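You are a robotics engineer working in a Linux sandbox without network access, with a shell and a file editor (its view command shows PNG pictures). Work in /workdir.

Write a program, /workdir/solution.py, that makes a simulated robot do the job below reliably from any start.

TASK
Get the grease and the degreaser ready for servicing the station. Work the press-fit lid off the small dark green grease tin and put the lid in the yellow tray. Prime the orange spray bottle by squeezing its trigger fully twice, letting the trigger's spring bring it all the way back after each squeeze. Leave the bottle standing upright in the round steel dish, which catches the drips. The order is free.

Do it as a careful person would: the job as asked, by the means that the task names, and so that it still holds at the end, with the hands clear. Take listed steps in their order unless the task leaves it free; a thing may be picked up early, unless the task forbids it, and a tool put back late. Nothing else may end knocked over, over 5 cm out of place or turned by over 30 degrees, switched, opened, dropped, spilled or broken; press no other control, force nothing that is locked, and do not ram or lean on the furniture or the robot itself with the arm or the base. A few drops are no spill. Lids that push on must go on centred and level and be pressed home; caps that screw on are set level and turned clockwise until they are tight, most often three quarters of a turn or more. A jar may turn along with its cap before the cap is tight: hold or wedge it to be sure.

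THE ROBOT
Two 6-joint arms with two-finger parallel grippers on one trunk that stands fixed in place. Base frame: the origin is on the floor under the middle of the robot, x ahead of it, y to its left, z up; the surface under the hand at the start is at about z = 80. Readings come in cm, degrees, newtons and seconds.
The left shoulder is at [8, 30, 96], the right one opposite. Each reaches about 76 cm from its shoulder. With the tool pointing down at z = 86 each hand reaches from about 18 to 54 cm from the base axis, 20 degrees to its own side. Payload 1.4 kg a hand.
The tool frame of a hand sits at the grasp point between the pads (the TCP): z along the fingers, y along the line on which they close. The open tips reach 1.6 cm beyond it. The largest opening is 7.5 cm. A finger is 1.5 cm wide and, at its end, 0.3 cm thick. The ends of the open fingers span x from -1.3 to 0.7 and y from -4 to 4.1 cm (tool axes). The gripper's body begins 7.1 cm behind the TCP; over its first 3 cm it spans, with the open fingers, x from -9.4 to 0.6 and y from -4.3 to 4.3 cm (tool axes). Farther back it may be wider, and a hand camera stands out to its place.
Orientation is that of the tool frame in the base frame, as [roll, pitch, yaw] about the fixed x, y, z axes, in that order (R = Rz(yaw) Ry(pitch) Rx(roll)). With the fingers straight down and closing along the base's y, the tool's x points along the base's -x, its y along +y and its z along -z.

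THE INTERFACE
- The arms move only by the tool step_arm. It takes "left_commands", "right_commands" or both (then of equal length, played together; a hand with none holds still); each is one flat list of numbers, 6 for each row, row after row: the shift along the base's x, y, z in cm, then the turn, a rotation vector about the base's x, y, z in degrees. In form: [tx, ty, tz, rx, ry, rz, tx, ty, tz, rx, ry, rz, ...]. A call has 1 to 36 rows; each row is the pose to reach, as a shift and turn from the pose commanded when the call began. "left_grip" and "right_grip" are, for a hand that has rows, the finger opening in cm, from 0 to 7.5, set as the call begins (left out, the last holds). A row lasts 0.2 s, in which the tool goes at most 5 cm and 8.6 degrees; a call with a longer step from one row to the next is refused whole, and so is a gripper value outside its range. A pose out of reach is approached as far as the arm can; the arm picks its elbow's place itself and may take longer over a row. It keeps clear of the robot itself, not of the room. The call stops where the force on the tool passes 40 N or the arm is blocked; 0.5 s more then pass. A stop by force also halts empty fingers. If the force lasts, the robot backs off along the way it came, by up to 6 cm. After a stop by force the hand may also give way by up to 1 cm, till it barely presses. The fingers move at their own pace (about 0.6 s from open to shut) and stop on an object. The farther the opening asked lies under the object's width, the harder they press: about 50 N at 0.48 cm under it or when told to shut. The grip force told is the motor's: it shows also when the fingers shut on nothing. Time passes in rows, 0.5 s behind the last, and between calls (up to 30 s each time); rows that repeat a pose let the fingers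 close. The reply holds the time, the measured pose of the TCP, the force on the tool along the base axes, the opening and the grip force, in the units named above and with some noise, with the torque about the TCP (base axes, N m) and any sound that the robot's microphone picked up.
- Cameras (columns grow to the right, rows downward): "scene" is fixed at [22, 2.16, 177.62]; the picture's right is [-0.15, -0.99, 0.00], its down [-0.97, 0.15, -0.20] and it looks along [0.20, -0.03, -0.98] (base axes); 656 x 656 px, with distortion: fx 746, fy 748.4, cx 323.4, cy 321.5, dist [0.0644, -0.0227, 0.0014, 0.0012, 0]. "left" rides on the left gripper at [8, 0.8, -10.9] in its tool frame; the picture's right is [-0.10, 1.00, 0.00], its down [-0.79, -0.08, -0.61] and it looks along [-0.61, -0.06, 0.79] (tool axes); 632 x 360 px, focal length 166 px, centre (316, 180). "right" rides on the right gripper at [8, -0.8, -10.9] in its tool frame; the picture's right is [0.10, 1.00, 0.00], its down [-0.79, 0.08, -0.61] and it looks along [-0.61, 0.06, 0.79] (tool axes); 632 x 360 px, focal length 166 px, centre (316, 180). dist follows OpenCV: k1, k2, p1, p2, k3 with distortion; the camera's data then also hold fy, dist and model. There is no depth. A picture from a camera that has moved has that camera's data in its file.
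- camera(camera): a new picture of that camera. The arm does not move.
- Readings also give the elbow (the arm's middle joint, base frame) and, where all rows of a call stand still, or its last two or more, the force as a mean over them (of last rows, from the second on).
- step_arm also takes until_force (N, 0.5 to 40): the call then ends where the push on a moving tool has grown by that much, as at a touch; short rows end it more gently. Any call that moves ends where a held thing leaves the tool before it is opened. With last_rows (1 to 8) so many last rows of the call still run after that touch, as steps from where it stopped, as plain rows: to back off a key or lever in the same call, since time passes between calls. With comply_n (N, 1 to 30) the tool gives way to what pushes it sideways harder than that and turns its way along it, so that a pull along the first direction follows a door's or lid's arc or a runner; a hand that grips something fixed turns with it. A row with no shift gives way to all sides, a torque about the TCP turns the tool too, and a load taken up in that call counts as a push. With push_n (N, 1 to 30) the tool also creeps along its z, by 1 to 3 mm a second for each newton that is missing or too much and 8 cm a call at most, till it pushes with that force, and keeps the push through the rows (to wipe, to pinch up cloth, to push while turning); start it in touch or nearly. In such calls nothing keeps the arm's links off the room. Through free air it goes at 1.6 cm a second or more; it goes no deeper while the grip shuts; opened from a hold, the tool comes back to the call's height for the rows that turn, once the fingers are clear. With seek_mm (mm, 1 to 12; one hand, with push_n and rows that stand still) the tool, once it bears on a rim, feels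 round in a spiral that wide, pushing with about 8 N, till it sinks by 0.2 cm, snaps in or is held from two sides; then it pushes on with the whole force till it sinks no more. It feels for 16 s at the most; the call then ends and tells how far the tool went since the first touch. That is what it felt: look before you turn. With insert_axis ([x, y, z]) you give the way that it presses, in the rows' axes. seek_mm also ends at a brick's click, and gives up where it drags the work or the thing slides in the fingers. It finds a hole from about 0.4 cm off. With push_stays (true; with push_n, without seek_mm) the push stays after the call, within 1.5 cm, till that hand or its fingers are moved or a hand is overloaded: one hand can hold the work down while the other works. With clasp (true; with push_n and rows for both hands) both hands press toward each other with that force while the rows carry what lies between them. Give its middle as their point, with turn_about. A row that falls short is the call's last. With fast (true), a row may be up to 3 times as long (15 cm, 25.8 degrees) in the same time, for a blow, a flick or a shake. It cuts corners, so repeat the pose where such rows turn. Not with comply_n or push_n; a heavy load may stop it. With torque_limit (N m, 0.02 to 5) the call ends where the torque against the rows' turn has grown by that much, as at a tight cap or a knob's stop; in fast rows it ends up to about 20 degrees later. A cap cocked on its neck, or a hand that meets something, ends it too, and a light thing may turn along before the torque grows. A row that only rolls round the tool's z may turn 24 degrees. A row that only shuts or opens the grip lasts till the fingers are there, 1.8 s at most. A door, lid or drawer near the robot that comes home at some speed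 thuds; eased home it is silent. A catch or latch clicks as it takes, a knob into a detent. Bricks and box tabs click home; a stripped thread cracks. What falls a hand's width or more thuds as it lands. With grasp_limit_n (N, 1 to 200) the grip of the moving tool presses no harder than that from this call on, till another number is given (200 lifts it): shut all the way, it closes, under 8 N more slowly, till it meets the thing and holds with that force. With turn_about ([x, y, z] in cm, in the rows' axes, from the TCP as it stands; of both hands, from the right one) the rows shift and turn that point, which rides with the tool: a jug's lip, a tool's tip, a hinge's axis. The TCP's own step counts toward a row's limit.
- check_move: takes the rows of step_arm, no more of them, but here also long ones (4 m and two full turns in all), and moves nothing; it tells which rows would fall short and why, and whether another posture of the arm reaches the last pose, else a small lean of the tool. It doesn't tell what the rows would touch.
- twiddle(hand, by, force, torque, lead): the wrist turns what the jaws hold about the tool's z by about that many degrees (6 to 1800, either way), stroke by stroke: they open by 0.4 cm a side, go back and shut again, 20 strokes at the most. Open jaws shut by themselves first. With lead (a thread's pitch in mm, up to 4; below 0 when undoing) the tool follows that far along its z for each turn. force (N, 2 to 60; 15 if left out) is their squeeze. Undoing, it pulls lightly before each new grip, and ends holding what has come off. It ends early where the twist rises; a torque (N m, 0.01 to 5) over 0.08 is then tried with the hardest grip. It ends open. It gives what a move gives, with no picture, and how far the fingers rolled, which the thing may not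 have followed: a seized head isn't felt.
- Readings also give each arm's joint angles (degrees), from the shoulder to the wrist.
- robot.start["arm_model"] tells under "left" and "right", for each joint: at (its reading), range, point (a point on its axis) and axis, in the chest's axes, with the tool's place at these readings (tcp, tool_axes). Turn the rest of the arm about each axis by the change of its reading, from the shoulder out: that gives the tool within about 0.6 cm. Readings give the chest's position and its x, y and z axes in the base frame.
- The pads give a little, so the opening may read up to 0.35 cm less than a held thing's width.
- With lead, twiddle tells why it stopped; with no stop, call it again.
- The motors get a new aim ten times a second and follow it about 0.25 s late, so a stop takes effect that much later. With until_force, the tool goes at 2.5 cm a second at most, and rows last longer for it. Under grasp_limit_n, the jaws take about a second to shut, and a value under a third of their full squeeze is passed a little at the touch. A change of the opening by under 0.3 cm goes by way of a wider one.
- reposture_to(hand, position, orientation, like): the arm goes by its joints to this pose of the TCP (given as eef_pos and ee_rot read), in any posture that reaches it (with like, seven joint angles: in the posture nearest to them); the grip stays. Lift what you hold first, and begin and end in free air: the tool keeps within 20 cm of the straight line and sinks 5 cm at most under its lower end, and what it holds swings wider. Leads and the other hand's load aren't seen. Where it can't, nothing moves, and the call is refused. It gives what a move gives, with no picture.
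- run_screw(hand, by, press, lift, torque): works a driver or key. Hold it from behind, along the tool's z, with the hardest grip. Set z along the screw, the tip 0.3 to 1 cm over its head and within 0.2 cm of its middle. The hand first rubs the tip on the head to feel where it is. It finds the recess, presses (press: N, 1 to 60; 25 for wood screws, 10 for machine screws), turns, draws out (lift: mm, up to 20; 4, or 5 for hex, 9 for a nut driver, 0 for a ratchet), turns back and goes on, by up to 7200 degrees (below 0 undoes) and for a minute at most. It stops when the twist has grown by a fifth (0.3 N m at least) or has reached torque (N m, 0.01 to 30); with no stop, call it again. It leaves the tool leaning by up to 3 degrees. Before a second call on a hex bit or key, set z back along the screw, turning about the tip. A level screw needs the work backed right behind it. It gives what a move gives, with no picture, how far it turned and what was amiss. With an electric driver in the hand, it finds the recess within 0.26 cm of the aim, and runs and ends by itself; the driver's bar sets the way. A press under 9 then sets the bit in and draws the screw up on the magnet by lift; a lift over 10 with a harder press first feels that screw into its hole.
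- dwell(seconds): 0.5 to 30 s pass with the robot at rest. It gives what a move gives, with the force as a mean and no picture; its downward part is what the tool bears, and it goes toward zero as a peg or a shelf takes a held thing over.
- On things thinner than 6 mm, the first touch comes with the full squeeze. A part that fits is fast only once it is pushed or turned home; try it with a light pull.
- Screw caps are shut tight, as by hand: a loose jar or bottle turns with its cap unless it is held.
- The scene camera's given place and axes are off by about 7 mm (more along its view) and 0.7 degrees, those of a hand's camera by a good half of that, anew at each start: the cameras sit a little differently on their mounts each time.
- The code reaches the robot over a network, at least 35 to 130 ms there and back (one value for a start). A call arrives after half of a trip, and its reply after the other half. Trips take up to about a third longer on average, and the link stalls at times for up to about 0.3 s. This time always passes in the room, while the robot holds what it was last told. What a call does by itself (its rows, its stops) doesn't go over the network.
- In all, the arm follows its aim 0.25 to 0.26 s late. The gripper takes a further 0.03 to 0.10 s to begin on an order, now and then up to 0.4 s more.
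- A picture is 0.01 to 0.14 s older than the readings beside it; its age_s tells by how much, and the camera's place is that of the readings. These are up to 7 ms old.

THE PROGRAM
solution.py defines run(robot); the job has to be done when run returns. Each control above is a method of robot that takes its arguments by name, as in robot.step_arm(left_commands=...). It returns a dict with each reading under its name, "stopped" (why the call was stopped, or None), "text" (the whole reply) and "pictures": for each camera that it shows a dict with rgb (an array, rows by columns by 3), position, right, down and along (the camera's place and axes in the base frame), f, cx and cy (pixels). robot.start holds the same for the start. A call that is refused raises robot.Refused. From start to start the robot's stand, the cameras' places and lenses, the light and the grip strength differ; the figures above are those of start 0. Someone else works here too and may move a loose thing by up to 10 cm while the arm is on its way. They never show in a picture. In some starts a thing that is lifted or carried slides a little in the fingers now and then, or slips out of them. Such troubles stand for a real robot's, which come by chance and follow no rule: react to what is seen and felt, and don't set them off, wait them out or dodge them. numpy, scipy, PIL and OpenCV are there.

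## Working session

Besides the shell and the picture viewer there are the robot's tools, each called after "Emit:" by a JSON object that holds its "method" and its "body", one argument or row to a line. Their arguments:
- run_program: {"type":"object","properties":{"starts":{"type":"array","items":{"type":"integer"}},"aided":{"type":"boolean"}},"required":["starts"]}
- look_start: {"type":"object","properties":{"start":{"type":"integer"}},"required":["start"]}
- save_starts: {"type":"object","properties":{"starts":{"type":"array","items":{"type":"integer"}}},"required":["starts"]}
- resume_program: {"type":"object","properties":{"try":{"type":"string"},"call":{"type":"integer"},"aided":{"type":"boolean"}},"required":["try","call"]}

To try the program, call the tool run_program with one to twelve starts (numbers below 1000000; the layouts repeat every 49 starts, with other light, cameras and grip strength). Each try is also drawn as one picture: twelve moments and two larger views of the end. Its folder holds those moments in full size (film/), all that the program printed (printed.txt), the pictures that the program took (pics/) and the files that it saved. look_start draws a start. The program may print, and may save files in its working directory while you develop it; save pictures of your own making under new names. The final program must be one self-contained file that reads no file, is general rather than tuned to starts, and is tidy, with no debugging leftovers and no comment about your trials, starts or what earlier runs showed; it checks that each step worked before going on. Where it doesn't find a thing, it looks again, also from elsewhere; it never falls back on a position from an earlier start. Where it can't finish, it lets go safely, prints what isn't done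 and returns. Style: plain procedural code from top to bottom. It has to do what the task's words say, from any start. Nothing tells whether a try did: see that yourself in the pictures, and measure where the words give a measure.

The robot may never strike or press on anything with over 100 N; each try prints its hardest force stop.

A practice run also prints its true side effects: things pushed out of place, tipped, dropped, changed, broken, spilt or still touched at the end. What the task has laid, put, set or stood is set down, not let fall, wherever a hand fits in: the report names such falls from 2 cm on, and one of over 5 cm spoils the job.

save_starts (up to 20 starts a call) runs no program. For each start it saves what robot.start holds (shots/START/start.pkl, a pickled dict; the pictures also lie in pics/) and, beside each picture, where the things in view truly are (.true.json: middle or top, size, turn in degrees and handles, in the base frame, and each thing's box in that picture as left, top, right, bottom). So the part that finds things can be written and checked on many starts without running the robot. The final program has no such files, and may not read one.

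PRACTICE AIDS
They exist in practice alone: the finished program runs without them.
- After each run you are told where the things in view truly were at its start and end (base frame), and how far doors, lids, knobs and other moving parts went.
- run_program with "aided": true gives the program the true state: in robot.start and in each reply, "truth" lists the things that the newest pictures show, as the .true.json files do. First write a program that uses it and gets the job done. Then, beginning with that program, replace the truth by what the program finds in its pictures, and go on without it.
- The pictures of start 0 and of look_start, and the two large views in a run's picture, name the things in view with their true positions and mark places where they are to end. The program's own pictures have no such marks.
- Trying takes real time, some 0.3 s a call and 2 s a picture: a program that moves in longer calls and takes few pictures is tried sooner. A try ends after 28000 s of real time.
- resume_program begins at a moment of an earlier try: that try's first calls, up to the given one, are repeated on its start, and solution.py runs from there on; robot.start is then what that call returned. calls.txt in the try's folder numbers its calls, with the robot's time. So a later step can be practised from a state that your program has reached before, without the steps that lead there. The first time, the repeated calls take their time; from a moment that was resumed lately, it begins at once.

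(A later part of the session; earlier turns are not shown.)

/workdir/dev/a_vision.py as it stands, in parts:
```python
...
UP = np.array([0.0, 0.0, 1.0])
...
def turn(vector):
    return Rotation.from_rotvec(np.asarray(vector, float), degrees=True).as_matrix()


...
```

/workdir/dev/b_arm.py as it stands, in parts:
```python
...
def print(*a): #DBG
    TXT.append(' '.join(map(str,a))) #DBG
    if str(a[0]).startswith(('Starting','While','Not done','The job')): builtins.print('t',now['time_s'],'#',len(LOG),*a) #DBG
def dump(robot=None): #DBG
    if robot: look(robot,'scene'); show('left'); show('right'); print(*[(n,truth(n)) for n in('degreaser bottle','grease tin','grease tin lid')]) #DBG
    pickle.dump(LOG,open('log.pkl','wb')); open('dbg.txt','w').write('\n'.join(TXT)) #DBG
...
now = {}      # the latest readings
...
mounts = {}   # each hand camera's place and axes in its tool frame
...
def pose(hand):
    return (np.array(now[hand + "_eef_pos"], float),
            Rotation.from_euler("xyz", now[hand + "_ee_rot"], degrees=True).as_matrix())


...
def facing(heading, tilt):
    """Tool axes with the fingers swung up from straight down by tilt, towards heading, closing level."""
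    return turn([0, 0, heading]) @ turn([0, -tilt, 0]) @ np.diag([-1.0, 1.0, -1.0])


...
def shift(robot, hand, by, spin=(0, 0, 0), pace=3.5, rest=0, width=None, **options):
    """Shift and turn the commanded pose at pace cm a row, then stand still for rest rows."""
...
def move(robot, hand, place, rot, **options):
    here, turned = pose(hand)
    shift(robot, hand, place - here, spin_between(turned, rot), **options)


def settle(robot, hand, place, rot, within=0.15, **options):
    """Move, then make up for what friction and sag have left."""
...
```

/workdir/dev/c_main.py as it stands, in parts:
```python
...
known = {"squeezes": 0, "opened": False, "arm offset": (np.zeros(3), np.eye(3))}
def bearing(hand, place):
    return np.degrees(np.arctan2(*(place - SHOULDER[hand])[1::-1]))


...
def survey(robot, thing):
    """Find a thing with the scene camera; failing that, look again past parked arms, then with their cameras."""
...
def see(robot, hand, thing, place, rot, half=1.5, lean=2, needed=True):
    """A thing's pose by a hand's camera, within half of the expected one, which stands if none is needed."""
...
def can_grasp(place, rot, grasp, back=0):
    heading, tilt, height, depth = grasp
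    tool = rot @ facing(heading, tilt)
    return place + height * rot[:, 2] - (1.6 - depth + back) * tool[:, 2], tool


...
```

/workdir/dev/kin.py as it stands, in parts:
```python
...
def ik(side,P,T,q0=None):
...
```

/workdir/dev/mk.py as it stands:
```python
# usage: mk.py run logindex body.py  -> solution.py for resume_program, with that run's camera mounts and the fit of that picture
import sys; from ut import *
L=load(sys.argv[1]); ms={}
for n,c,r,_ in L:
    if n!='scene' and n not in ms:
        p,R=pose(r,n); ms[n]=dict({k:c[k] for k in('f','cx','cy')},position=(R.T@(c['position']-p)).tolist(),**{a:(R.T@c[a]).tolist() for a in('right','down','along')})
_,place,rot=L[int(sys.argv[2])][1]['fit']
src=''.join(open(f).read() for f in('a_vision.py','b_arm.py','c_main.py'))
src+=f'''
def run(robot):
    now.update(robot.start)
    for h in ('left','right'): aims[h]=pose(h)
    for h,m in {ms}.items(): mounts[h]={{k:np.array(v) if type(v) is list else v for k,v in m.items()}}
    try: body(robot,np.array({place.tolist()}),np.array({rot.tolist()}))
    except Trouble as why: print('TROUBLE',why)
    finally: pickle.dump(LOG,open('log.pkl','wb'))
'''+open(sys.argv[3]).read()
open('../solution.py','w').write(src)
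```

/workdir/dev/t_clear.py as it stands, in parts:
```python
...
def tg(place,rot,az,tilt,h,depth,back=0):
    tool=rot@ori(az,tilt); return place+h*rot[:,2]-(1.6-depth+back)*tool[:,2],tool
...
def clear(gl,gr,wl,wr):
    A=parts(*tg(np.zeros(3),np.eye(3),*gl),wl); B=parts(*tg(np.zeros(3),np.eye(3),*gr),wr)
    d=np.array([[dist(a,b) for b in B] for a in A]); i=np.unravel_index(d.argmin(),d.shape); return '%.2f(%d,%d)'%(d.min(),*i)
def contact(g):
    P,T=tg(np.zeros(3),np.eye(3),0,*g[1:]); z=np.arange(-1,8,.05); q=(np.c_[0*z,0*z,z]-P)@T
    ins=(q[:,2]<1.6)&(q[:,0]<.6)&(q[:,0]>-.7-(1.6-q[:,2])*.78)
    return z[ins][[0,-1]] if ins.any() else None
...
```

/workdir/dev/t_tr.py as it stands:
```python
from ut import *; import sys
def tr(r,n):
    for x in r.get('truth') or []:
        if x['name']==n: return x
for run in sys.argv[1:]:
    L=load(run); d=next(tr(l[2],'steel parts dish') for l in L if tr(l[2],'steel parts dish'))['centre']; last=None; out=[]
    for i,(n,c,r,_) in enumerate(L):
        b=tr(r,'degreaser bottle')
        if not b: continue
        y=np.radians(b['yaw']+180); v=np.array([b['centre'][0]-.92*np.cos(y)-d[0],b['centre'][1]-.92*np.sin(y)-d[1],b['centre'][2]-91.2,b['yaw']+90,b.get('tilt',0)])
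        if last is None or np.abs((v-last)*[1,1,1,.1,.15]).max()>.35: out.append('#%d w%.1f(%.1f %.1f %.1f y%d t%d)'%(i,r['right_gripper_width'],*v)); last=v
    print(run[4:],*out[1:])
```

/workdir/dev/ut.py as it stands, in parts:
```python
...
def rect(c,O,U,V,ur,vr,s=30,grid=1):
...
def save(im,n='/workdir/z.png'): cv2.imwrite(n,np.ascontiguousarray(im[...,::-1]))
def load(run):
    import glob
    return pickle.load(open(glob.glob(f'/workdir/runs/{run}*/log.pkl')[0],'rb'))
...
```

```bash
cd /workdir; for k in 11 9; do echo == $k; grep -B7 -A3 -m1 'Starting a step' runs/020_start$k/dbg.txt | cut -c1-300; done; echo == 3; grep -B6 -A3 -m1 'Starting a step' runs/020_start3/dbg.txt | cut -c1-260; cd dev; python3 t_tr.py 020_start{3,9,11,12,13,14,16,17}
```

```text
== 11
see#44 t 181.4 l tin [53.8   8.55 79.98] [-0.23 -0.54] -23 | 0.85 d 0.2 tip [-1.1  -0.03  5.36] w 7.48 [[53.2, 9.0, 82.5], -90.0, 0]
see#45 t 185.5 l tin [53.82  8.59 80.  ] [-0.43 -0.65] -23 | 0.87 d 0.1 tip [-0.99 -0.06  5.52] w 7.48 [[53.2, 9.0, 82.5], -90.0, 0]
see#46 t 189.9 l tin [53.66  8.55 80.04] [-0.44 -0.77] -22 | 0.81 d 0.2 tip [-0.    0.15  3.56] w 7.48 [[53.2, 9.0, 82.5], -90.0, 0]
see#47 t 192.8 l tin [53.64  8.38 80.11] [-0.35 -0.76] -21 | 0.82 d 0.2 tip [-0.03  0.18  3.88] w 7.48 [[53.2, 9.0, 82.5], -90.0, 0]
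grip       l t 196.4 p [52.84, 8.83, 85.34] F [0.7, -0.2, 0.2] w 4.6 32.9 q [25, 43, 75, 35, 92, 2]  
see#48 t 196.4 l tin [53.65  8.56 80.1 ] [-0.26 -0.83] -21 | 0.86 d 0.2 tip [-0.13  0.04  3.81] w 4.6 [[53.2, 9.2, 82.5], -90.0, 0]
note       l t 201.9 p [53.12, 11.45, 92.43] F [-7.5, -0.6, -0.6] w 0.63 0.1 q [9, 39, 75, 36, 47, -10] stopped in row 2 (left hand): the held thing left the tool; the commanded pose is now the measured one ['stopped in row 2 (left hand): the held thing left the tool; the commanded pose is now the m
Starting a step anew: the left arm was stopped: stopped in row 2 (left hand): the held thing left the tool; the commanded pose is now the measured one
           l t 201.9 p [53.12, 11.45, 92.43] F [-7.5, -0.6, -0.6] w 0.63 0.1 q [9, 39, 75, 36, 47, -10] stopped in row 2 (left hand): the held thing left the tool; the commanded pose is now the measured one ['stopped in row 2 (left hand): the held thing left the tool; the commanded pose is now the m
           r t 201.9 p [32.86, -33.97, 99.75] F [-0.8, 0.5, -0.6] w 7.53 0.0 q [-20, -59, 166, -7, 70, -3] stopped in row 2 (left hand): the held thing left the tool; the commanded pose is now the measured one ['stopped in row 2 (left hand): the held thing left the tool; the commanded pose is now th
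('degreaser bottle', [[51.2, -18.9, 92.6], -79.0, 0]) ('grease tin', [[44.6, 10.7, 82.3], 54.0, 89]) ('grease tin lid', [[42.8, 12.0, 82.3], 54.0, 89])
== 9
see#45 t 191.0 l tin [58.23  9.82 78.47] [ 5.76 -1.97] -21 | 0.85 d 0.1 tip [-2.49  0.01  7.73] w 7.51 [[58.2, 9.0, 82.5], -90.0, 0]
see#46 t 193.2 l tin [58.44  9.78 78.59] [ 5.59 -1.95] -21 | 0.85 d 0.2 tip [-1.44 -0.01  5.5 ] w 7.51 [[58.2, 9.0, 82.5], -90.0, 0]
see#47 t 195.7 l tin [58.55  9.71 78.72] [ 6.04 -2.  ] -21 | 0.78 d 0.2 tip [-0.29  0.01  3.83] w 7.51 [[58.2, 9.0, 82.5], -90.0, 0]
see#48 t 198.7 l tin [58.55  9.79 78.76] [ 6.17 -2.24] -21 | 0.83 d 0.1 tip [ 0.12 -0.1   3.85] w 7.51 [[58.2, 9.0, 82.5], -90.0, 0]
grip       l t 202.6 p [58.36, 9.89, 83.95] F [-0.9, -0.8, 0.9] w 4.61 36.3 q [21, 54, 59, 38, 89, 0]  
see#49 t 202.6 l tin [58.5   9.75 78.78] [ 6.06 -2.2 ] -21 | 0.81 d 0.1 tip [0.16 0.05 3.81] w 4.61 [[58.2, 9.0, 82.5], -90.0, 0]
note       l t 207.1 p [56.2, 13.11, 88.96] F [0.2, -1.0, -1.1] w 0.44 0.0 q [10, 40, 79, 26, 61, -5] stopped in row 8 (left hand): the held thing left the tool; the commanded pose is now the measured one ['stopped in row 8 (left hand): the held thing left the tool; the commanded pose is now the mea
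Starting a step anew: the left arm was stopped: stopped in row 8 (left hand): the held thing left the tool; the commanded pose is now the measured one
           l t 207.1 p [56.2, 13.11, 88.96] F [0.2, -1.0, -1.1] w 0.44 0.0 q [10, 40, 79, 26, 61, -5] stopped in row 8 (left hand): the held thing left the tool; the commanded pose is now the measured one ['stopped in row 8 (left hand): the held thing left the tool; the commanded pose is now the mea
           r t 207.1 p [32.72, -34.16, 99.18] F [-0.3, 0.8, -0.2] w 7.52 0.0 q [-20, -59, 166, -7, 71, -4] stopped in row 8 (left hand): the held thing left the tool; the commanded pose is now the measured one ['stopped in row 8 (left hand): the held thing left the tool; the commanded pose is now th
('degreaser bottle', [[57.0, -21.4, 92.6], -93.0, 0]) ('grease tin', [[58.0, 11.3, 82.5], -95.0, 0]) ('grease tin lid', [[58.0, 11.3, 84.8], -95.0, 0])
== 3
see#11 t 51.1 r bottle [ 58.05 -20.44  87.08] [ 0.59 -2.26] 87 | 0.73 d 0.9 tip [ 0.07 -0.27 15.65] w 3.25 [[58.4, -19.8, 96.9], -96.0, 6] [[59.0, -17.3, 104.0], -0.0]
see#12 t 54.2 r bottle [ 57.6  -20.64  87.29] [ 0.66 -0.19] 94 | 0.81 d 0.0 tip [ 0.06 -0.25 15.65] w 3.25 [[57.7, -19.5, 97.1], -89.0, 4] [[58.0, -16.9, 104.1], -0.0]
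watch 0.43 0.43 [ 57.   -19.75  80.  ] [[58.0, -21.0, 82.1], -90.0, 0]
hover 0.57 [ 57.23 -19.58  86.26] [ 57.25 -20.    80.  ] [[57.7, -19.5, 97.1], -89.0, 4]
see#14 t 57.7 r bottle [ 57.36 -21.19  87.04] [0.51 1.6 ] 95 | 0.78 d 0.0 tip [ 0.07 -0.25 15.65] w 3.25 [[57.4, -19.9, 96.8], -89.0, 3] [[57.7, -17.0, 103.7], -0.0]
note       r t 61.5 p [55.43, -20.85, 98.38] F [-0.2, -0.2, -0.5] w 3.25 39.9 q [12, 14, 134, -55, 95, -2] stopped in row 5 (right hand): the arm was blocked; the commanded pose is now the measured one ['stops so far: 1', 'stopped in row 5 (right hand): the ar
Starting a step anew: the right arm was stopped: stopped in row 5 (right hand): the arm was blocked; the commanded pose is now the measured one
           l t 61.5 p [31.2, 34.1, 98.99] F [-0.4, -1.0, -0.4] w 7.48 0.0 q [-10, -17, 118, 55, 86, -9] stopped in row 5 (right hand): the arm was blocked; the commanded pose is now the measured one ['stops so far: 1', 'stopped in row 5 (right hand): the arm w
           r t 61.5 p [55.43, -20.85, 98.38] F [-0.2, -0.2, -0.5] w 3.25 39.9 q [12, 14, 134, -55, 95, -2] stopped in row 5 (right hand): the arm was blocked; the commanded pose is now the measured one ['stops so far: 1', 'stopped in row 5 (right hand): the ar
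('degreaser bottle', [[56.8, -20.0, 92.7], -91.0, 3]) ('grease tin', [[58.2, 9.0, 82.5], -90.0, 0]) ('grease tin lid', [[58.2, 9.0, 84.8], -90.0, 0])
start3 #9 w3.2(-2.6 15.7 6.5 y-1 t1) #11 w3.2(0.3 0.3 5.7 y-6 t6) #12 w3.2(-0.3 0.6 5.9 y1 t4) #14 w3.2(-0.6 0.2 5.6 y1 t3) #15 w3.2(-1.2 0.1 1.5 y-1 t3) #16 w3.2(-0.5 0.3 1.5 y-1 t1) #17 w3.2(-0.6 0.4 1.6 y3 t4) #18 w4.2(-0.8 0.3 1.5 y20 t2) #30 w7.5(-1.2 0.5 1.4 y19 t0) #32 w4.8(-1.4 1.0 1.5 y15 t1) #34 w7.5(-1.3 0.7 1.4 y19 t0)
start9 #11 w3.3(-2.3 15.6 4.6 y17 t5) #12 w3.3(-3.0 16.0 6.6 y0 t2) #14 w3.3(-0.3 0.2 6.3 y-2 t2) #16 w3.3(-0.4 -2.7 6.4 y-10 t1) #18 w3.3(-0.2 -2.4 6.0 y-5 t2) #19 w3.3(-0.2 -2.8 6.6 y-13 t1) #20 w3.3(-0.2 -2.4 2.2 y-7 t1) #21 w4.1(-0.4 -2.3 1.5 y-4 t2) #22 w4.1(-0.8 -2.1 1.4 y-4 t0) #33 w4.8(-0.8 -1.7 1.4 y-6 t0) #36 w4.8(-0.9 -1.3 1.4 y-5 t0)
start11 #11 w3.3(-2.5 16.1 6.4 y2 t0) #13 w3.3(0.2 0.6 6.2 y1 t2) #15 w3.3(-0.8 -0.1 6.2 y-2 t1) #16 w3.3(-1.0 -0.2 2.4 y-3 t2) #17 w4.2(-1.3 -0.1 1.4 y5 t0) #29 w7.5(-1.0 -0.3 1.5 y14 t1) #32 w4.7(-1.2 0.2 1.7 y11 t5) #33 w7.5(-1.5 0.8 1.5 y13 t1) #36 w4.9(-1.6 1.5 1.5 y10 t0)
start12 #11 w3.2(-2.7 16.2 6.6 y-4 t1) #13 w3.2(-0.1 0.6 6.5 y-4 t3) #16 w3.2(-0.2 0.4 2.0 y-3 t2) #17 w4.2(-0.7 0.3 1.4 y8 t0) #29 w4.8(-0.7 0.7 1.5 y7 t0) #30 w7.5(-0.7 0.3 1.4 y8 t0) #31 w4.8(-0.7 0.8 1.4 y6 t0)
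start13 #11 w3.3(-2.6 16.0 6.4 y-2 t1) #13 w3.3(-0.3 0.3 6.3 y-1 t4) #15 w3.3(-0.6 0.7 5.9 y-2 t2) #16 w3.3(-0.6 0.9 2.4 y-1 t0) #17 w4.2(-1.1 0.6 1.4 y7 t0) #32 w4.8(-1.3 1.1 1.4 y9 t0) #35 w4.9(-1.4 1.7 1.5 y6 t1)
start14 #9 w3.2(-2.3 16.2 6.5 y0 t1) #11 w3.2(-0.2 -0.2 6.2 y1 t3) #14 w3.2(-0.5 -0.4 2.2 y-2 t1) #15 w4.1(-0.8 -0.6 1.5 y6 t0) #26 w4.9(-1.0 -0.2 1.5 y4 t1) #27 w7.5(-1.0 -0.6 1.4 y11 t0) #28 w5.2(-1.2 -0.1 1.5 y12 t0) #29 w7.5(-1.2 -0.3 1.4 y17 t0)
start16 #10 w4.2(-2.4 15.9 0.1 y1 t2) #12 w3.2(-2.7 16.4 6.6 y-2 t0) #14 w3.2(-0.6 0.3 6.6 y-3 t5) #16 w3.2(-1.1 1.2 6.1 y2 t4) #17 w3.2(-0.9 0.8 2.0 y-2 t3) #18 w3.2(-0.7 1.3 2.3 y-1 t2) #19 w4.0(-1.0 1.2 1.4 y8 t0) #30 w4.8(-1.0 1.7 1.5 y5 t1) #34 w7.5(-1.4 2.0 1.4 y6 t0)
start17 #10 w3.3(-2.8 16.1 5.8 y-3 t1) #12 w3.3(-0.2 0.3 6.6 y-5 t4) #14 w3.3(-0.5 0.6 6.2 y-3 t1) #15 w3.3(-0.5 0.9 2.1 y-3 t1) #16 w4.2(-0.6 0.7 1.4 y0 t0) #27 w4.8(-0.4 1.1 1.5 y-3 t1) #30 w4.8(-0.6 1.7 1.4 y-3 t0)
```

View /workdir/runs/020_start11/film.png

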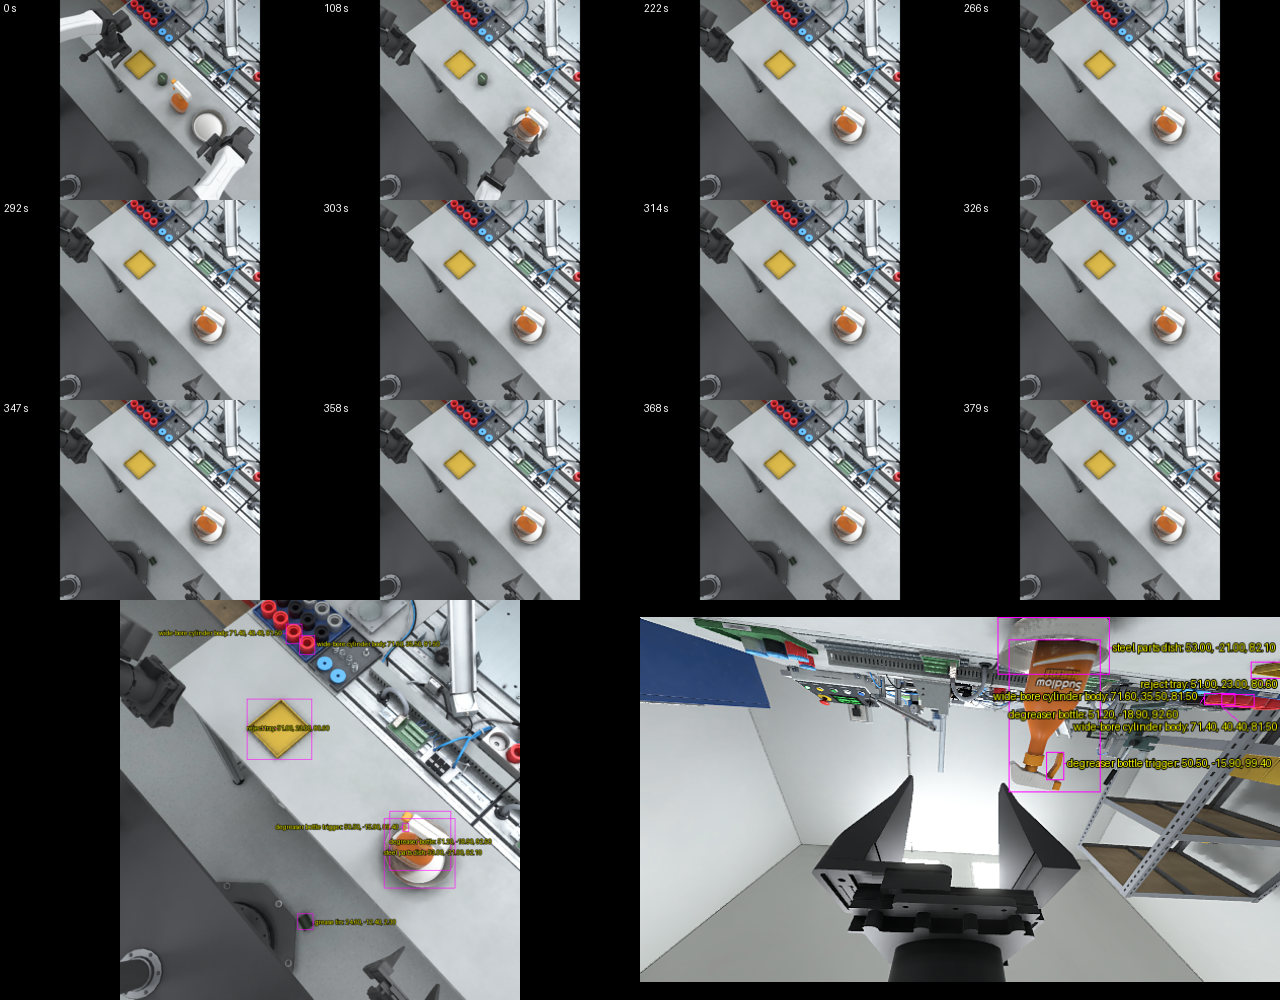

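```bash
cd /workdir/dev; cat kin.py; cat t_clear.py; python3 - <<'EOF'
import pickle,numpy as np
st=pickle.load(open('../shots/0/start.pkl','rb'))
for j in st['arm_model']['left']['joints'] if 'joints' in st['arm_model']['left'] else st['arm_model']['left']: print(j)
print({k:v for k,v in st['arm_model']['left'].items() if k!='joints'})
EOF
ls
```

```text
import numpy as np, pickle
from scipy.spatial.transform import Rotation as Rot
from scipy.optimize import least_squares
S=pickle.load(open('/workdir/shots/0/start.pkl','rb'))
M=S['arm_model']; CH=np.array([0,0,96.])
IDX=[0,1,3,4,5,6]
def fk(side,q,links=False):
    m=M[side]; R=np.eye(3); t=np.zeros(3); pts=[]
    for k,i in enumerate(IDX):
        a=np.array(m['axis'][i]); p=np.array(m['point'][i])
        pts.append(R@p+t+CH)
        r=Rot.from_rotvec(a/np.linalg.norm(a)*np.radians(q[k]-m['at'][i])).as_matrix()
        t=t+R@(p-r@p); R=R@r
    P=R@np.array(m['tcp'])+t+CH; T=R@np.array(m['tool_axes']).T
    return (P,T,pts) if links else (P,T)
def ik(side,P,T,q0=None):
    m=M[side]; lo=np.array([m['range'][i][0] for i in IDX]); hi=np.array([m['range'][i][1] for i in IDX])
    def res(q):
        p,t=fk(side,q); return np.r_[p-P,Rot.from_matrix(t@T.T).as_rotvec()*20]
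    best=None
    for s in ([q0] if q0 is not None else [[0,26,92,30,90,0],[0,26,92,30,90,90],[0,26,92,30,90,-90]]):
        r=least_squares(res,np.clip(s,lo+1,hi-1),bounds=(lo,hi),max_nfev=40)
        if best is None or r.cost<best.cost: best=r
        if best.cost<1e-4: break
    return best.x,np.sqrt(2*best.cost)
def ori(az,tilt):
    return Rot.from_euler('z',az,degrees=True).as_matrix()@Rot.from_euler('y',-tilt,degrees=True).as_matrix()@np.diag([-1,1,-1.])
if __name__=='__main__':
    np.set_printoptions(precision=1,suppress=True)
    for side in M:
        m=M[side]; T=np.array(m['tool_axes']).T
        for i in IDX: print(side,i,T.T@(np.array(m['point'][i])-m['tcp']))
    for P in [(45.2,-4,97.5),(55.2,-4,97.5),(50,1,97.5),(45,-9,97.5),(48,-26,98.5),(58,-21,98.5),(38,-26,98.5),(35,-9,97.5)]:
        for tilt in (90,75,60):
            print(P,tilt,*ik('right',np.array(P),ori(0,tilt)))
from kin import *
from scipy.optimize import nnls
np.set_printoptions(precision=2,suppress=True,linewidth=220)
def turn(v): return Rot.from_rotvec(np.asarray(v,float),degrees=True).as_matrix()
def tg(place,rot,az,tilt,h,depth,back=0):
    tool=rot@ori(az,tilt); return place+h*rot[:,2]-(1.6-depth+back)*tool[:,2],tool
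seg1=np.array([(.6,0,1.6),(-.7,0,1.6),(.6,.3,1.6),(-.7,.3,1.6),(.6,0,-1.05),(.6,.75,-1.05),(-2.7,0,-1.05),(-2.7,.5,-1.05)])
seg2=np.array([(.6,0,-1.05),(.6,.75,-1.05),(-2.7,0,-1.05),(-2.7,.5,-1.05),(.6,0,-5),(.6,2.4,-5),(-6.2,0,-5),(-6.2,1.5,-5)])
seg3=np.array([(.6,0,-5),(.6,2.4,-5),(-6.2,0,-5),(-6.2,1.5,-5),(.6,0,-7.1),(.6,2.4,-7.1),(-9.4,0,-6.5),(-9.4,1.5,-6.5)])
bodyb=np.array([(x,y,z) for x in(-9.4,.6) for y in(-4.3,4.3) for z in(-7.1,-10.1)])
motor=np.array([(x,y,z) for x in(-8,0) for y in(-4,4) for z in(-10,-20)])
camb=np.array([(x,y,z) for x in(7.8,10.5) for y in(-2,2) for z in(-9.5,-12.7)])
def parts(P,T,w):
    o=[(s+[0,w/2,0])*[1,k,1] for s in(seg1,seg2,seg3) for k in(-1,1)]+[bodyb,motor,camb]
    return [p@T.T+P for p in o]
def dist(A,B):
    D=(A[:,None]-B).reshape(-1,3)
    x,_=nnls(np.vstack([D.T,1000*np.ones(len(D))]),np.r_[0,0,0,1000]); return np.linalg.norm(D.T@x)
def clear(gl,gr,wl,wr):
    A=parts(*tg(np.zeros(3),np.eye(3),*gl),wl); B=parts(*tg(np.zeros(3),np.eye(3),*gr),wr)
    d=np.array([[dist(a,b) for b in B] for a in A]); i=np.unravel_index(d.argmin(),d.shape); return '%.2f(%d,%d)'%(d.min(),*i)
def contact(g):
    P,T=tg(np.zeros(3),np.eye(3),0,*g[1:]); z=np.arange(-1,8,.05); q=(np.c_[0*z,0*z,z]-P)@T
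    ins=(q[:,2]<1.6)&(q[:,0]<.6)&(q[:,0]>-.7-(1.6-q[:,2])*.78)
    return z[ins][[0,-1]] if ins.any() else None
if __name__=='__main__':
  for tl in (20,27,35,45):
    for tr in (85,92,100):
        for az in (90,):
            gl=(0,tl,4.0,0); gr=(az,tr,1.4,.7)
            print(tl,tr,az,'shut',clear(gl,gr,4.6,4.4),'Ropen',clear(gl,gr,4.6,7),'Lopen',clear(gl,gr,6.2,4.4),'Ldeep',clear((0,tl,3.5,0.3),gr,4.6,4.4),contact(gl),contact(gr))
at
range
point
axis
slides
tcp
tool_axes
{'at': [0.22, 26.49, 0.0, 92.29, 62.05, 89.83, -0.28], 'range': [[-148.0, 173.0], [-88.0, 118.0], [0.0, 0.0], [2.0, 175.0], [-88.0, 88.0], [2.0, 178.0], [-118.0, 118.0]], 'point': [[6.0, 30.0, -4.09], [8.0, 29.99, 0.0], [8.0, 29.99, 0.0], [19.77, 29.94, 23.63], [44.14, 29.85, 17.09], [47.98, 29.84, 9.64], [43.98, 29.84, 6.17]], 'axis': [[0.0, 0.0, -1.0], [0.0039, 1.0, 0.0], [0.0, 0.0, 0.0], [0.0039, 1.0, 0.0], [0.0039, 1.0, 0.0], [0.9999, -0.0039, -0.0143], [0.0144, 0.003, 0.9999]], 'slides': [False, False, False, False, False, False, False], 'tcp': [39.39, 29.84, -6.87], 'tool_axes': [[-0.9999, 0.0087, 0.0143], [0.0087, 1.0, -0.0031], [-0.0144, -0.003, -0.9999]]}
a_vision.py
a_vision_018.py
a_vision_v1.py
b_arm.py
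b_arm_v1.py
c_main.py
c_main_018.py
c_main_v1.py
ds.txt
e1.py
e2.py
e3.py
e4.py
e5.py
e6.py
e7.py
e8.py
e9.py
fing.py
fits.py
full.py
kin.py
lib0.py
mk.py
models.py
ref.pkl
ref_new.pkl
sc.py
scene.py
t_bot.py
t_clear.py
t_dish.py
t_fit.py
t_fit2.py
t_fp.py
t_h.py
t_m.py
t_off.py
t_reach.py
t_sc.py
t_shots.py
t_tin.py
t_tin2.py
t_tr.py
t_v.py
ut.py
v1.py
vis.py
x_touch.py
zoom.py
```

```bash
cd /workdir/dev; cat > t_up.py <<'EOF'
from t_clear import *
import multiprocessing as mp
def job(a):
    side,x,y,tilt=a; ok=[]
    for az in range(-180,180,15):
        P,T=tg(np.array([x,y,80.]),np.eye(3),az,tilt,1.2,.5)
        q,e=ik(side,P,T)
        if e<.2: ok.append(az)
    return a,ok
if __name__=='__main__':
    with mp.Pool() as p:
        for a,ok in p.map(job,[(s,x,y,t) for s in('left','right') for x,y in((43,4),(48,4),(48,9),(53,4),(53,14),(58,9)) for t in(-40,-30)]): print(a,ok)
EOF
nproc; time python3 t_up.py
python3 - <<'EOF'
from ut import *
exec(open('a_vision.py').read())
st=pickle.load(open('../shots/11/start.pkl','rb')); c=st['pictures']['scene']
im=rect(c,[0,0,80],[0,-1,0],[1,0,0],(-40,40),(25,75),s=12,grid=5); save(im)
EOF
```

```text
2
('left', 43, 4, -40) [-165, -150, -135, -120, 45, 60, 75, 90]
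('left', 43, 4, -30) [-165, -150, -135, -120, 45, 60, 75, 90]
('left', 48, 4, -40) [-150, -135, 60, 75, 90]
('left', 48, 4, -30) [-150, -135, -120, 60, 75, 90]
('left', 48, 9, -40) [-150, -135, -120, 60, 75, 90]
('left', 48, 9, -30) [-150, -135, -120, -105, 60, 75, 90]
('left', 53, 4, -40) [-150, -135, 75, 90]
('left', 53, 4, -30) [-150, -135, 75, 90]
('left', 53, 14, -40) [-135, -120, 75, 90, 105]
('left', 53, 14, -30) [-135, -120, -105, 75, 90, 105]
('left', 58, 9, -40) [-135, 90]
('left', 58, 9, -30) [-135, 90, 105]
('right', 43, 4, -40) [-75, -60, 135, 150, 165]
('right', 43, 4, -30) [-75, -60, -45, 135, 150, 165]
('right', 48, 4, -40) [-75, 150, 165]
('right', 48, 4, -30) [-75, 150, 165]
('right', 48, 9, -40) [-75, 165]
('right', 48, 9, -30) [-75, 165]
('right', 53, 4, -40) [-90, 150]
('right', 53, 4, -30) [-90, 150]
('right', 53, 14, -40) []
('right', 53, 14, -30) []
('right', 58, 9, -40) []
('right', 58, 9, -30) []
real	1m3.781s
user	1m59.608s
sys	0m0.258s
```

View /workdir/z.png

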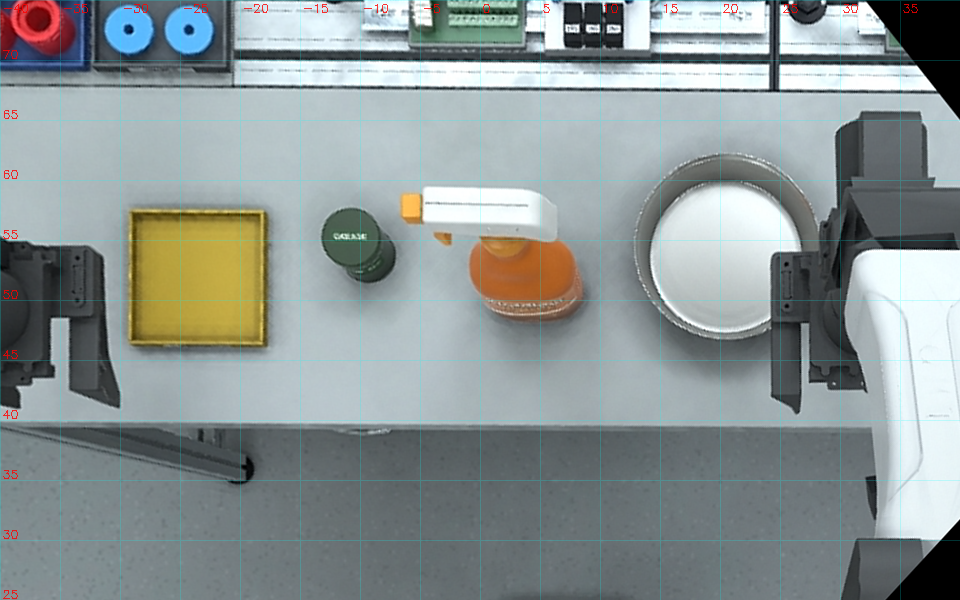

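```bash
cd /workdir/dev; cat >> mk.py <<'EOF'
import glob
calls=[l.split() for l in open(glob.glob(f'/workdir/runs/{sys.argv[1]}*/calls.txt')[0])]
print('call',[c[0] for c in calls if c[-1]=='camera'][int(sys.argv[2])])
EOF
sed -i "s/^_,place,rot=L\[int(sys.argv\[2\])\]\[1\]\['fit'\]/_,place,rot=L[int(sys.argv[2])][1].get('fit',(0,np.zeros(3),np.eye(3)))/" mk.py
grep -n '^find.* tin' ../runs/020_start13/dbg.txt | cut -c1-150
cat > x_low.py <<'EOF'
def body(robot,place,rot):
    known['dish']=survey(robot,'dish')[0]
    spot,_=survey(robot,'tin')
    move(robot, "right", [30, -14, 98], facing(45, 70))
    rot=turn((bearing('right',spot)-90)*UP); place=spot
    for tau in (55,65):
        settle(robot,'right',*can_grasp(place,rot,(90,tau,5,-3),3),within=.5)
        place,rot=see(robot,'right','tin',place,rot,half=3.5,lean=5)
        for h in np.arange(3.6,-0.5,-0.5)+(tau-55)*.26:
            p,R=can_grasp(place,rot,(90,tau,0,0)); p=p+h*rot[:,2]-4.5*rot[:,1]
            if h>3.5+(tau-55)*.26: settle(robot,'right',p,R,within=.2); goal=p
            else: shift(robot,'right',p-goal,pace=.25,rest=2); goal=p
            a,b=see(robot,'right','tin',place,rot)
            H,T=pose('right'); cam=H+T@mounts['right']['position']
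            builtins.print(tau,'cmd %.1f'%h,'tip %.2f'%((H+1.6*T[:,2]-a)@b[:,2]),'lens %.2f'%((cam-a)@b[:,2]),'tau %.1f'%np.degrees(np.arccos(-T[:,2]@b[:,2])),'read tip %.2f lens %.2f tau %.1f'%((H+1.6*T[:,2])[2]-80,cam[2]-80,np.degrees(np.arccos(-T[2,2]))),now['right_force'])
        shift(robot,'right',[0,0,6])
    dump()
EOF
python3 mk.py 020_start13 $(grep -m1 '^find.* open tin' ../runs/020_start13/dbg.txt | sed -E 's/find#([0-9]+).*/\1/') x_low.py
```

```text
48:find#37 open tin 0.45 [ 58.58 -25.1   80.  ] 0 0.33 [55.02 23.06 80.  ] 0 [[53.2, 4.0, 82.5], -90.0, 0]
51:find#40 tin 0.49 [ 73.27 -43.22  80.  ] 0 0.50 [73.66 -3.33 80.  ] 0 1.00 [54.08  4.77 80.  ] 0 [[53.2, 4.0, 82.5], -90.0, 0]
86:find#65 open tin 0.49 [ 58.63 -24.87  80.  ] 0 1.00 [54.2   4.98 80.  ] 0 0.31 [55.09 23.75 80.  ] 0 [[53.2, 4.1, 82.5], -91.0, 0]
91:find#70 open tin 0.42 [ 58.63 -24.94  80.  ] 0 1.00 [54.2   4.98 80.  ] 0 0.30 [55.1  23.59 80.  ] 0 [[53.2, 4.1, 82.5], -91.0, 0]
call 123
```

Emit:
{"method": "resume_program", "body": {
  "try": "020_start13",
  "call": 123
}}

```text
start 13: the program ran to its end; ended at 216 s after 48 calls; force stops 0; side effects: none; picture: runs/021_start13/film.png
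truly, at the start (base frame, cm): grease tin middle [53.2, 4.0, 82.5], turned -90.0 degrees; degreaser bottle trigger middle [50.2, -6.1, 98.0], turned to -0.0 degrees (shut 0.0, open 20.0); degreaser bottle middle [50.2, -9.2, 91.2], turned -90.0 degrees; parts dish top [53.0, -26.0, 81.4], turned -90.0 degrees; steel parts dish middle [53.0, -26.0, 82.1], turned -90.0 degrees; reject tray middle [51.0, 18.0, 80.6], turned -90.0 degrees; grease tin lid middle [53.2, 4.0, 84.8], turned -90.0 degrees; wide-bore cylinder body middle [71.6, 30.5, 81.5], turned 82.0 degrees; wide-bore cylinder body middle [71.4, 35.4, 81.5], turned -136.0 degrees; spare end cap middle [71.5, 23.7, 80.7], turned -90.0 degrees; wide-bore cylinder body middle [71.5, 40.7, 81.5], turned 46.0 degrees; spare end cap middle [71.5, 18.7, 80.7], turned -90.0 degrees; wide-bore cylinder body middle [71.5, 45.3, 81.5], turned -99.0 degrees; narrow-bore cylinder body middle [76.6, 30.3, 81.5], turned -42.0 degrees; upper coils middle [76.5, 24.9, 81.7], slid to 0.0 (shut 0.0, open 0.8); narrow-bore cylinder body middle [76.5, 35.6, 81.5], turned 164.0 degrees
truly, at the end (base frame, cm): grease tin middle [53.2, 4.0, 82.5], turned -90.0 degrees; degreaser bottle trigger middle [51.0, -20.2, 99.4], turned to -0.0 degrees (shut 0.0, open 20.0); degreaser bottle middle [51.5, -23.2, 92.6], turned -81.0 degrees; parts dish top [53.0, -26.0, 81.4], turned -90.0 degrees; grease tin lid middle [53.2, 4.0, 84.8], turned -90.0 degrees; reject tray middle [51.0, 18.0, 80.6], turned -90.0 degrees; steel parts dish middle [53.0, -26.0, 82.1], turned -90.0 degrees; spare end cap middle [71.5, 18.7, 80.7], turned -90.0 degrees; upper coils middle [76.2, 17.5, 81.7], slid to 0.0 (shut 0.0, open 0.8); coil spring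 middle [76.2, 17.5, 80.9], turned 76.0 degrees; spare end cap middle [71.5, 23.7, 80.7], turned -90.0 degrees; upper coils middle [76.7, 20.0, 81.7], slid to 0.0 (shut 0.0, open 0.8); coil spring middle [76.7, 20.0, 80.9], turned -173.0 degrees; tray of spare parts middle [76.5, 21.2, 80.6], turned -90.0 degrees; upper coils middle [76.5, 22.5, 81.7], slid to 0.0 (shut 0.0, open 0.8); coil spring middle [76.5, 22.5, 80.9], turned -12.0 degrees
truly, parts that move: degreaser bottle trigger turns from 0 (shut) to 20 (open) degrees: -0 at the start, -0 to 20 on the way, -0 at the end; upper coils slides from 0 (shut) to 8 (open) mm: 0 at the start, 0 to 0 on the way, 0 at the end; spring feeder slide slides from 0 (shut) to 66 (open) mm: 0 at the start, 0 to 0 on the way, 0 at the end
55 cmd 3.6 tip 3.51 lens 3.46 tau 55.1 read tip 3.28 lens 3.44 tau 54.2 [0.0, 0.6, 1.5]
55 cmd 3.1 tip 3.18 lens 3.05 tau 55.4 read tip 2.92 lens 3.03 tau 54.4 [1.3, -0.2, 1.6]
55 cmd 2.6 tip 2.65 lens 2.53 tau 55.4 read tip 2.41 lens 2.54 tau 54.3 [-0.5, -1.0, 2.1]
55 cmd 2.1 tip 2.20 lens 2.08 tau 55.3 read tip 1.94 lens 2.05 tau 54.4 [1.0, -0.4, 3.0]
55 cmd 1.6 tip 1.71 lens 1.61 tau 55.3 read tip 1.45 lens 1.53 tau 54.5 [0.7, 0.1, 1.1]
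55 cmd 1.1 tip 1.05 lens 0.94 tau 55.3 read tip 0.84 lens 0.95 tau 54.4 [0.4, 0.1, 1.9]
55 cmd 0.6 tip 0.66 lens 0.62 tau 55.0 read tip 0.43 lens 0.53 tau 54.4 [1.0, -0.9, 1.8]
55 cmd 0.1 tip 0.38 lens -0.31 tau 57.6 read tip 0.30 lens 0.28 tau 54.9 [-0.5, 0.2, 4.2]
55 cmd -0.4 tip 0.41 lens -0.28 tau 57.6 read tip 0.23 lens 0.06 tau 55.5 [-2.9, -2.1, 5.3]
65 cmd 6.2 tip 6.25 lens 3.63 tau 65.2 read tip 6.00 lens 3.93 tau 62.9 [-2.5, -1.4, 1.6]
65 cmd 5.7 tip 5.96 lens 3.32 tau 65.3 read tip 5.74 lens 3.61 tau 63.1 [-1.7, -0.5, 1.1]
65 cmd 5.2 tip 5.69 lens 2.99 tau 65.5 read tip 5.43 lens 3.23 tau 63.4 [-0.3, 0.7, 1.7]
65 cmd 4.7 tip 5.20 lens 2.43 tau 65.8 read tip 4.99 lens 2.76 tau 63.5 [-0.4, 0.0, 2.0]
65 cmd 4.2 tip 4.73 lens 2.07 tau 65.4 read tip 4.49 lens 2.26 tau 63.5 [-0.2, 0.8, 1.8]
65 cmd 3.7 tip 4.24 lens 1.53 tau 65.5 read tip 4.01 lens 1.76 tau 63.6 [0.5, 0.4, 2.2]
65 cmd 3.2 tip 3.72 lens 1.05 tau 65.4 read tip 3.52 lens 1.27 tau 63.6 [0.3, 0.0, 2.8]
65 cmd 2.7 tip 3.13 lens 0.52 tau 65.1 read tip 2.91 lens 0.68 tau 63.5 [0.6, 0.6, 2.2]
65 cmd 2.2 tip 2.62 lens -0.46 tau 67.0 read tip 2.56 lens 0.31 tau 63.6 [0.5, -0.3, 2.5]
```

```bash
cd /workdir/dev; cat > t_r2.py <<'EOF'
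from t_clear import *
def dmax(z,tilt,off=0):
    lo,hi=35,80; q=None
    for _ in range(8):
        d=(lo+hi)/2; P,T=tg(np.array([6+d,30,z]),np.eye(3),off,tilt,0,0); q_,e=ik('left',P,T,[0,50,60,30,90,0])
        if e<.05: lo=d
        else: hi=d
    return lo
for z in (81.5,85,91):
    print(z,*['%d:%.1f'%(t,dmax(z,t)) for t in(0,10,20,25,30,35,40,50,55,60)])
for tl in (25,32):
  for tr in (76,80,85,97):
    for az in (75,90,105):
        gl=(0,tl,4.0,0); gr=(az,tr,1.2,.55)
        print(tl,tr,az,'shut',clear(gl,gr,4.6,4.4),'Ropen',clear(gl,gr,4.6,6.2),end=' | ')
    print(contact(gr))
EOF
time python3 t_r2.py
```

```text
81.5 0:48.0 10:52.4 20:57.0 25:59.4 30:61.7 35:64.0 40:66.1 50:70.2 55:71.9 60:73.5
85 0:47.0 10:51.5 20:56.1 25:58.6 30:60.8 35:63.1 40:65.4 50:69.6 55:71.6 60:73.3
91 0:43.6 10:49.2 20:54.0 25:56.4 30:58.9 35:61.4 40:63.7 50:68.2 55:70.3 60:72.3
25 76 75 shut 0.00(6,5) Ropen 0.00(6,5) | 25 76 90 shut 0.00(2,3) Ropen 0.00(4,5) | 25 76 105 shut 0.00(0,3) Ropen 0.41(2,3) | [0.6 2.6]
25 80 75 shut 0.00(4,5) Ropen 0.27(4,5) | 25 80 90 shut 0.32(2,3) Ropen 0.53(2,5) | 25 80 105 shut 0.17(0,3) Ropen 0.78(2,3) | [0.6 2.5]
25 85 75 shut 0.73(4,5) Ropen 1.13(4,5) | 25 85 90 shut 0.77(2,3) Ropen 1.31(2,3) | 25 85 105 shut 0.43(0,3) Ropen 1.14(0,3) | [0.6 2.4]
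25 97 75 shut 1.09(0,2) Ropen 1.91(0,2) | 25 97 90 shut 1.39(0,3) Ropen 2.14(0,3) | 25 97 105 shut 0.91(0,3) Ropen 1.67(0,3) | [0.6 2.2]
32 76 75 shut 0.00(2,5) Ropen 0.00(4,5) | 32 76 90 shut 0.00(4,5) Ropen 0.00(2,5) | 32 76 105 shut 0.00(0,3) Ropen 0.20(2,3) | [0.6 2.6]
32 80 75 shut 0.00(2,5) Ropen 0.00(4,5) | 32 80 90 shut 0.03(2,3) Ropen 0.35(2,3) | 32 80 105 shut 0.00(0,3) Ropen 0.56(2,3) | [0.6 2.5]
32 85 75 shut 0.39(2,5) Ropen 0.51(4,5) | 32 85 90 shut 0.50(2,3) Ropen 0.92(2,3) | 32 85 105 shut 0.28(0,3) Ropen 0.92(0,3) | [0.6 2.4]
32 97 75 shut 1.15(0,2) Ropen 1.96(0,2) | 32 97 90 shut 1.23(0,3) Ropen 1.91(0,3) | 32 97 105 shut 0.85(0,3) Ropen 1.54(0,3) | [0.6 2.2]
real	0m20.092s
user	0m19.959s
sys	0m0.221s
```

```bash
cd /workdir; sed -n 3,32p runs/020_start9/dbg.txt | cut -c1-215 | sed -E 's/ \[\[[^]]*\], -0.0\]$//' | tail -22; grep -h hover runs/020_start{11,12,13,14,16,17}/dbg.txt
```

```text
see#8 t 36.3 r bottle [54.85 -2.56 80.05] [ 3.63 -8.21] 91 | 0.65 d 0.1 tip [ 0.33  0.27 15.29] w 4.2 [[55.2, -4.2, 91.2], -90.0, 0]
see#9 t 42.1 r bottle [54.95 -2.6  80.14] [ 3.53 -8.47] 92 | 0.66 d 0.1 tip [ 0.31 -0.97 15.06] w 4.2 [[55.4, -4.2, 91.3], -89.0, 1]
grip       r t 46.1 p [55.31, -4.76, 95.07] F [-2.6, -1.4, 0.4] w 3.22 37.9 q [35, 31, 120, -58, 118, 10]  
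see#10 t 46.1 r bottle [55.05 -2.6  80.16] [ 3.22 -7.93] 94 | 0.75 d 0.3 tip [ 0.03 -1.01 15.07] w 3.22 [[55.3, -4.1, 91.3], -88.0, 1]
see#11 t 54.7 r bottle [55.05 -3.6  84.9 ] [ 3.2  -3.22] 110 | 0.73 d 1.9 tip [-0.22 -0.75 16.45] w 3.32 [[55.4, -4.5, 95.8], -73.0, 5]
see#12 t 59.7 r bottle [54.52 -2.37 86.83] [ 3.7 -8.6] 95 | 0.71 d 0.4 tip [-0.22 -0.65 16.52] w 3.32 [[55.0, -4.1, 97.8], -90.0, 2]
watch 0.42 0.42 [ 57.  -21.5  80. ] [[58.0, -21.0, 82.1], -90.0, 0]
see#14 t 66.1 r bottle [ 57.13 -18.16  86.53] [ 5.25 -8.72] 101 | 0.67 d 0.4 tip [-0.22 -0.41 16.44] w 3.32 [[57.7, -19.9, 97.5], -92.0, 2]
watch 0.61 0.61 [ 57.   -21.25  80.  ] [[58.0, -21.0, 82.1], -90.0, 0]
hover 0.44 [ 56.32 -18.39  86.53] [ 57.   -21.25  80.  ] [[57.7, -19.9, 97.5], -92.0, 2]
see#16 t 70.6 r bottle [ 58.13 -21.5   86.5 ] [ 1.27 -7.34] 88 | 0.63 d 0.4 tip [-0.17 -0.49 16.43] w 3.32 [[57.8, -22.8, 97.6], -100.0, 1]
watch 0.60 0.60 [ 57. -21.  80.] [[58.0, -21.0, 82.1], -90.0, 0]
hover 0.32 [ 56.82 -23.63  86.5 ] [ 57.   -21.25  80.  ] [[57.9, -22.8, 97.6], -101.0, 1]
see#18 t 74.8 r bottle [ 57.13 -20.92  86.25] [ 6.17 -8.6 ] 100 | 0.66 d 0.6 tip [-0.21 -0.33 16.46] w 3.32 [[57.9, -22.5, 97.2], -95.0, 2]
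see#19 t 78.8 r bottle [ 58.43 -21.26  86.69] [ 0.04 -7.69] 87 | 0.63 d 0.5 tip [-0.19 -0.47 16.44] w 3.32 [[58.0, -22.9, 97.8], -103.0, 1]
see#20 t 83.4 r bottle [ 58.04 -20.82  82.35] [ 2.16 -8.87] 90 | 0.66 d 0.2 tip [-0.15 -0.49 16.41] w 3.32 [[57.9, -22.5, 93.4], -97.0, 1]
see#21 t 90.0 r bottle [ 57.48 -20.69  81.5 ] [ 4.16 -8.88] 94 | 0.64 d 0.3 tip [-0.19 -0.43 16.53] w 4.13 [[57.7, -22.4, 92.7], -94.0, 2]
find#22 dish 0.56 [ 57. -21.  80.] 0.0 [[58.0, -21.0, 82.1], -90.0, 0]
find#23 bottle 0.87 [ 56.27 -23.36  81.4 ] 86 [[57.3, -22.2, 92.6], -94.0, 0]
find#24 dish 0.57 [ 57. -21.  80.] 0.0 [[58.0, -21.0, 82.1], -90.0, 0]
find#25 bottle 0.86 [ 56.27 -23.37  81.4 ] 86 [[57.3, -22.2, 92.6], -94.0, 0]
find#26 bottle 0.85 [ 56.28 -23.39  81.4 ] 86 [[57.3, -22.2, 92.6], -94.0, 0]
hover 0.40 [ 54.57 -19.95  86.32] [ 53.5 -20.5  80. ] [[53.2, -19.5, 97.4], -89.0, 2]
hover 0.54 [ 47.09 -19.18  86.89] [ 47.  -19.5  80. ] [[48.0, -19.5, 97.6], -94.0, 3]
hover 0.45 [ 53.73 -25.28  86.55] [ 53.75 -25.5   80.  ] [[52.7, -24.8, 97.5], -91.0, 4]
hover 0.57 [ 47.9  -26.06  86.33] [ 48.   -26.25  80.  ] [[47.8, -25.3, 97.4], -89.0, 3]
hover 0.53 [ 51.95 -16.52  86.76] [ 52.25 -16.5   80.  ] [[52.4, -14.8, 97.8], -93.0, 5]
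hover 0.50 [ 52.33 -21.22  86.8 ] [ 52.25 -21.25  80.  ] [[52.9, -19.8, 97.8], -95.0, 4]
```

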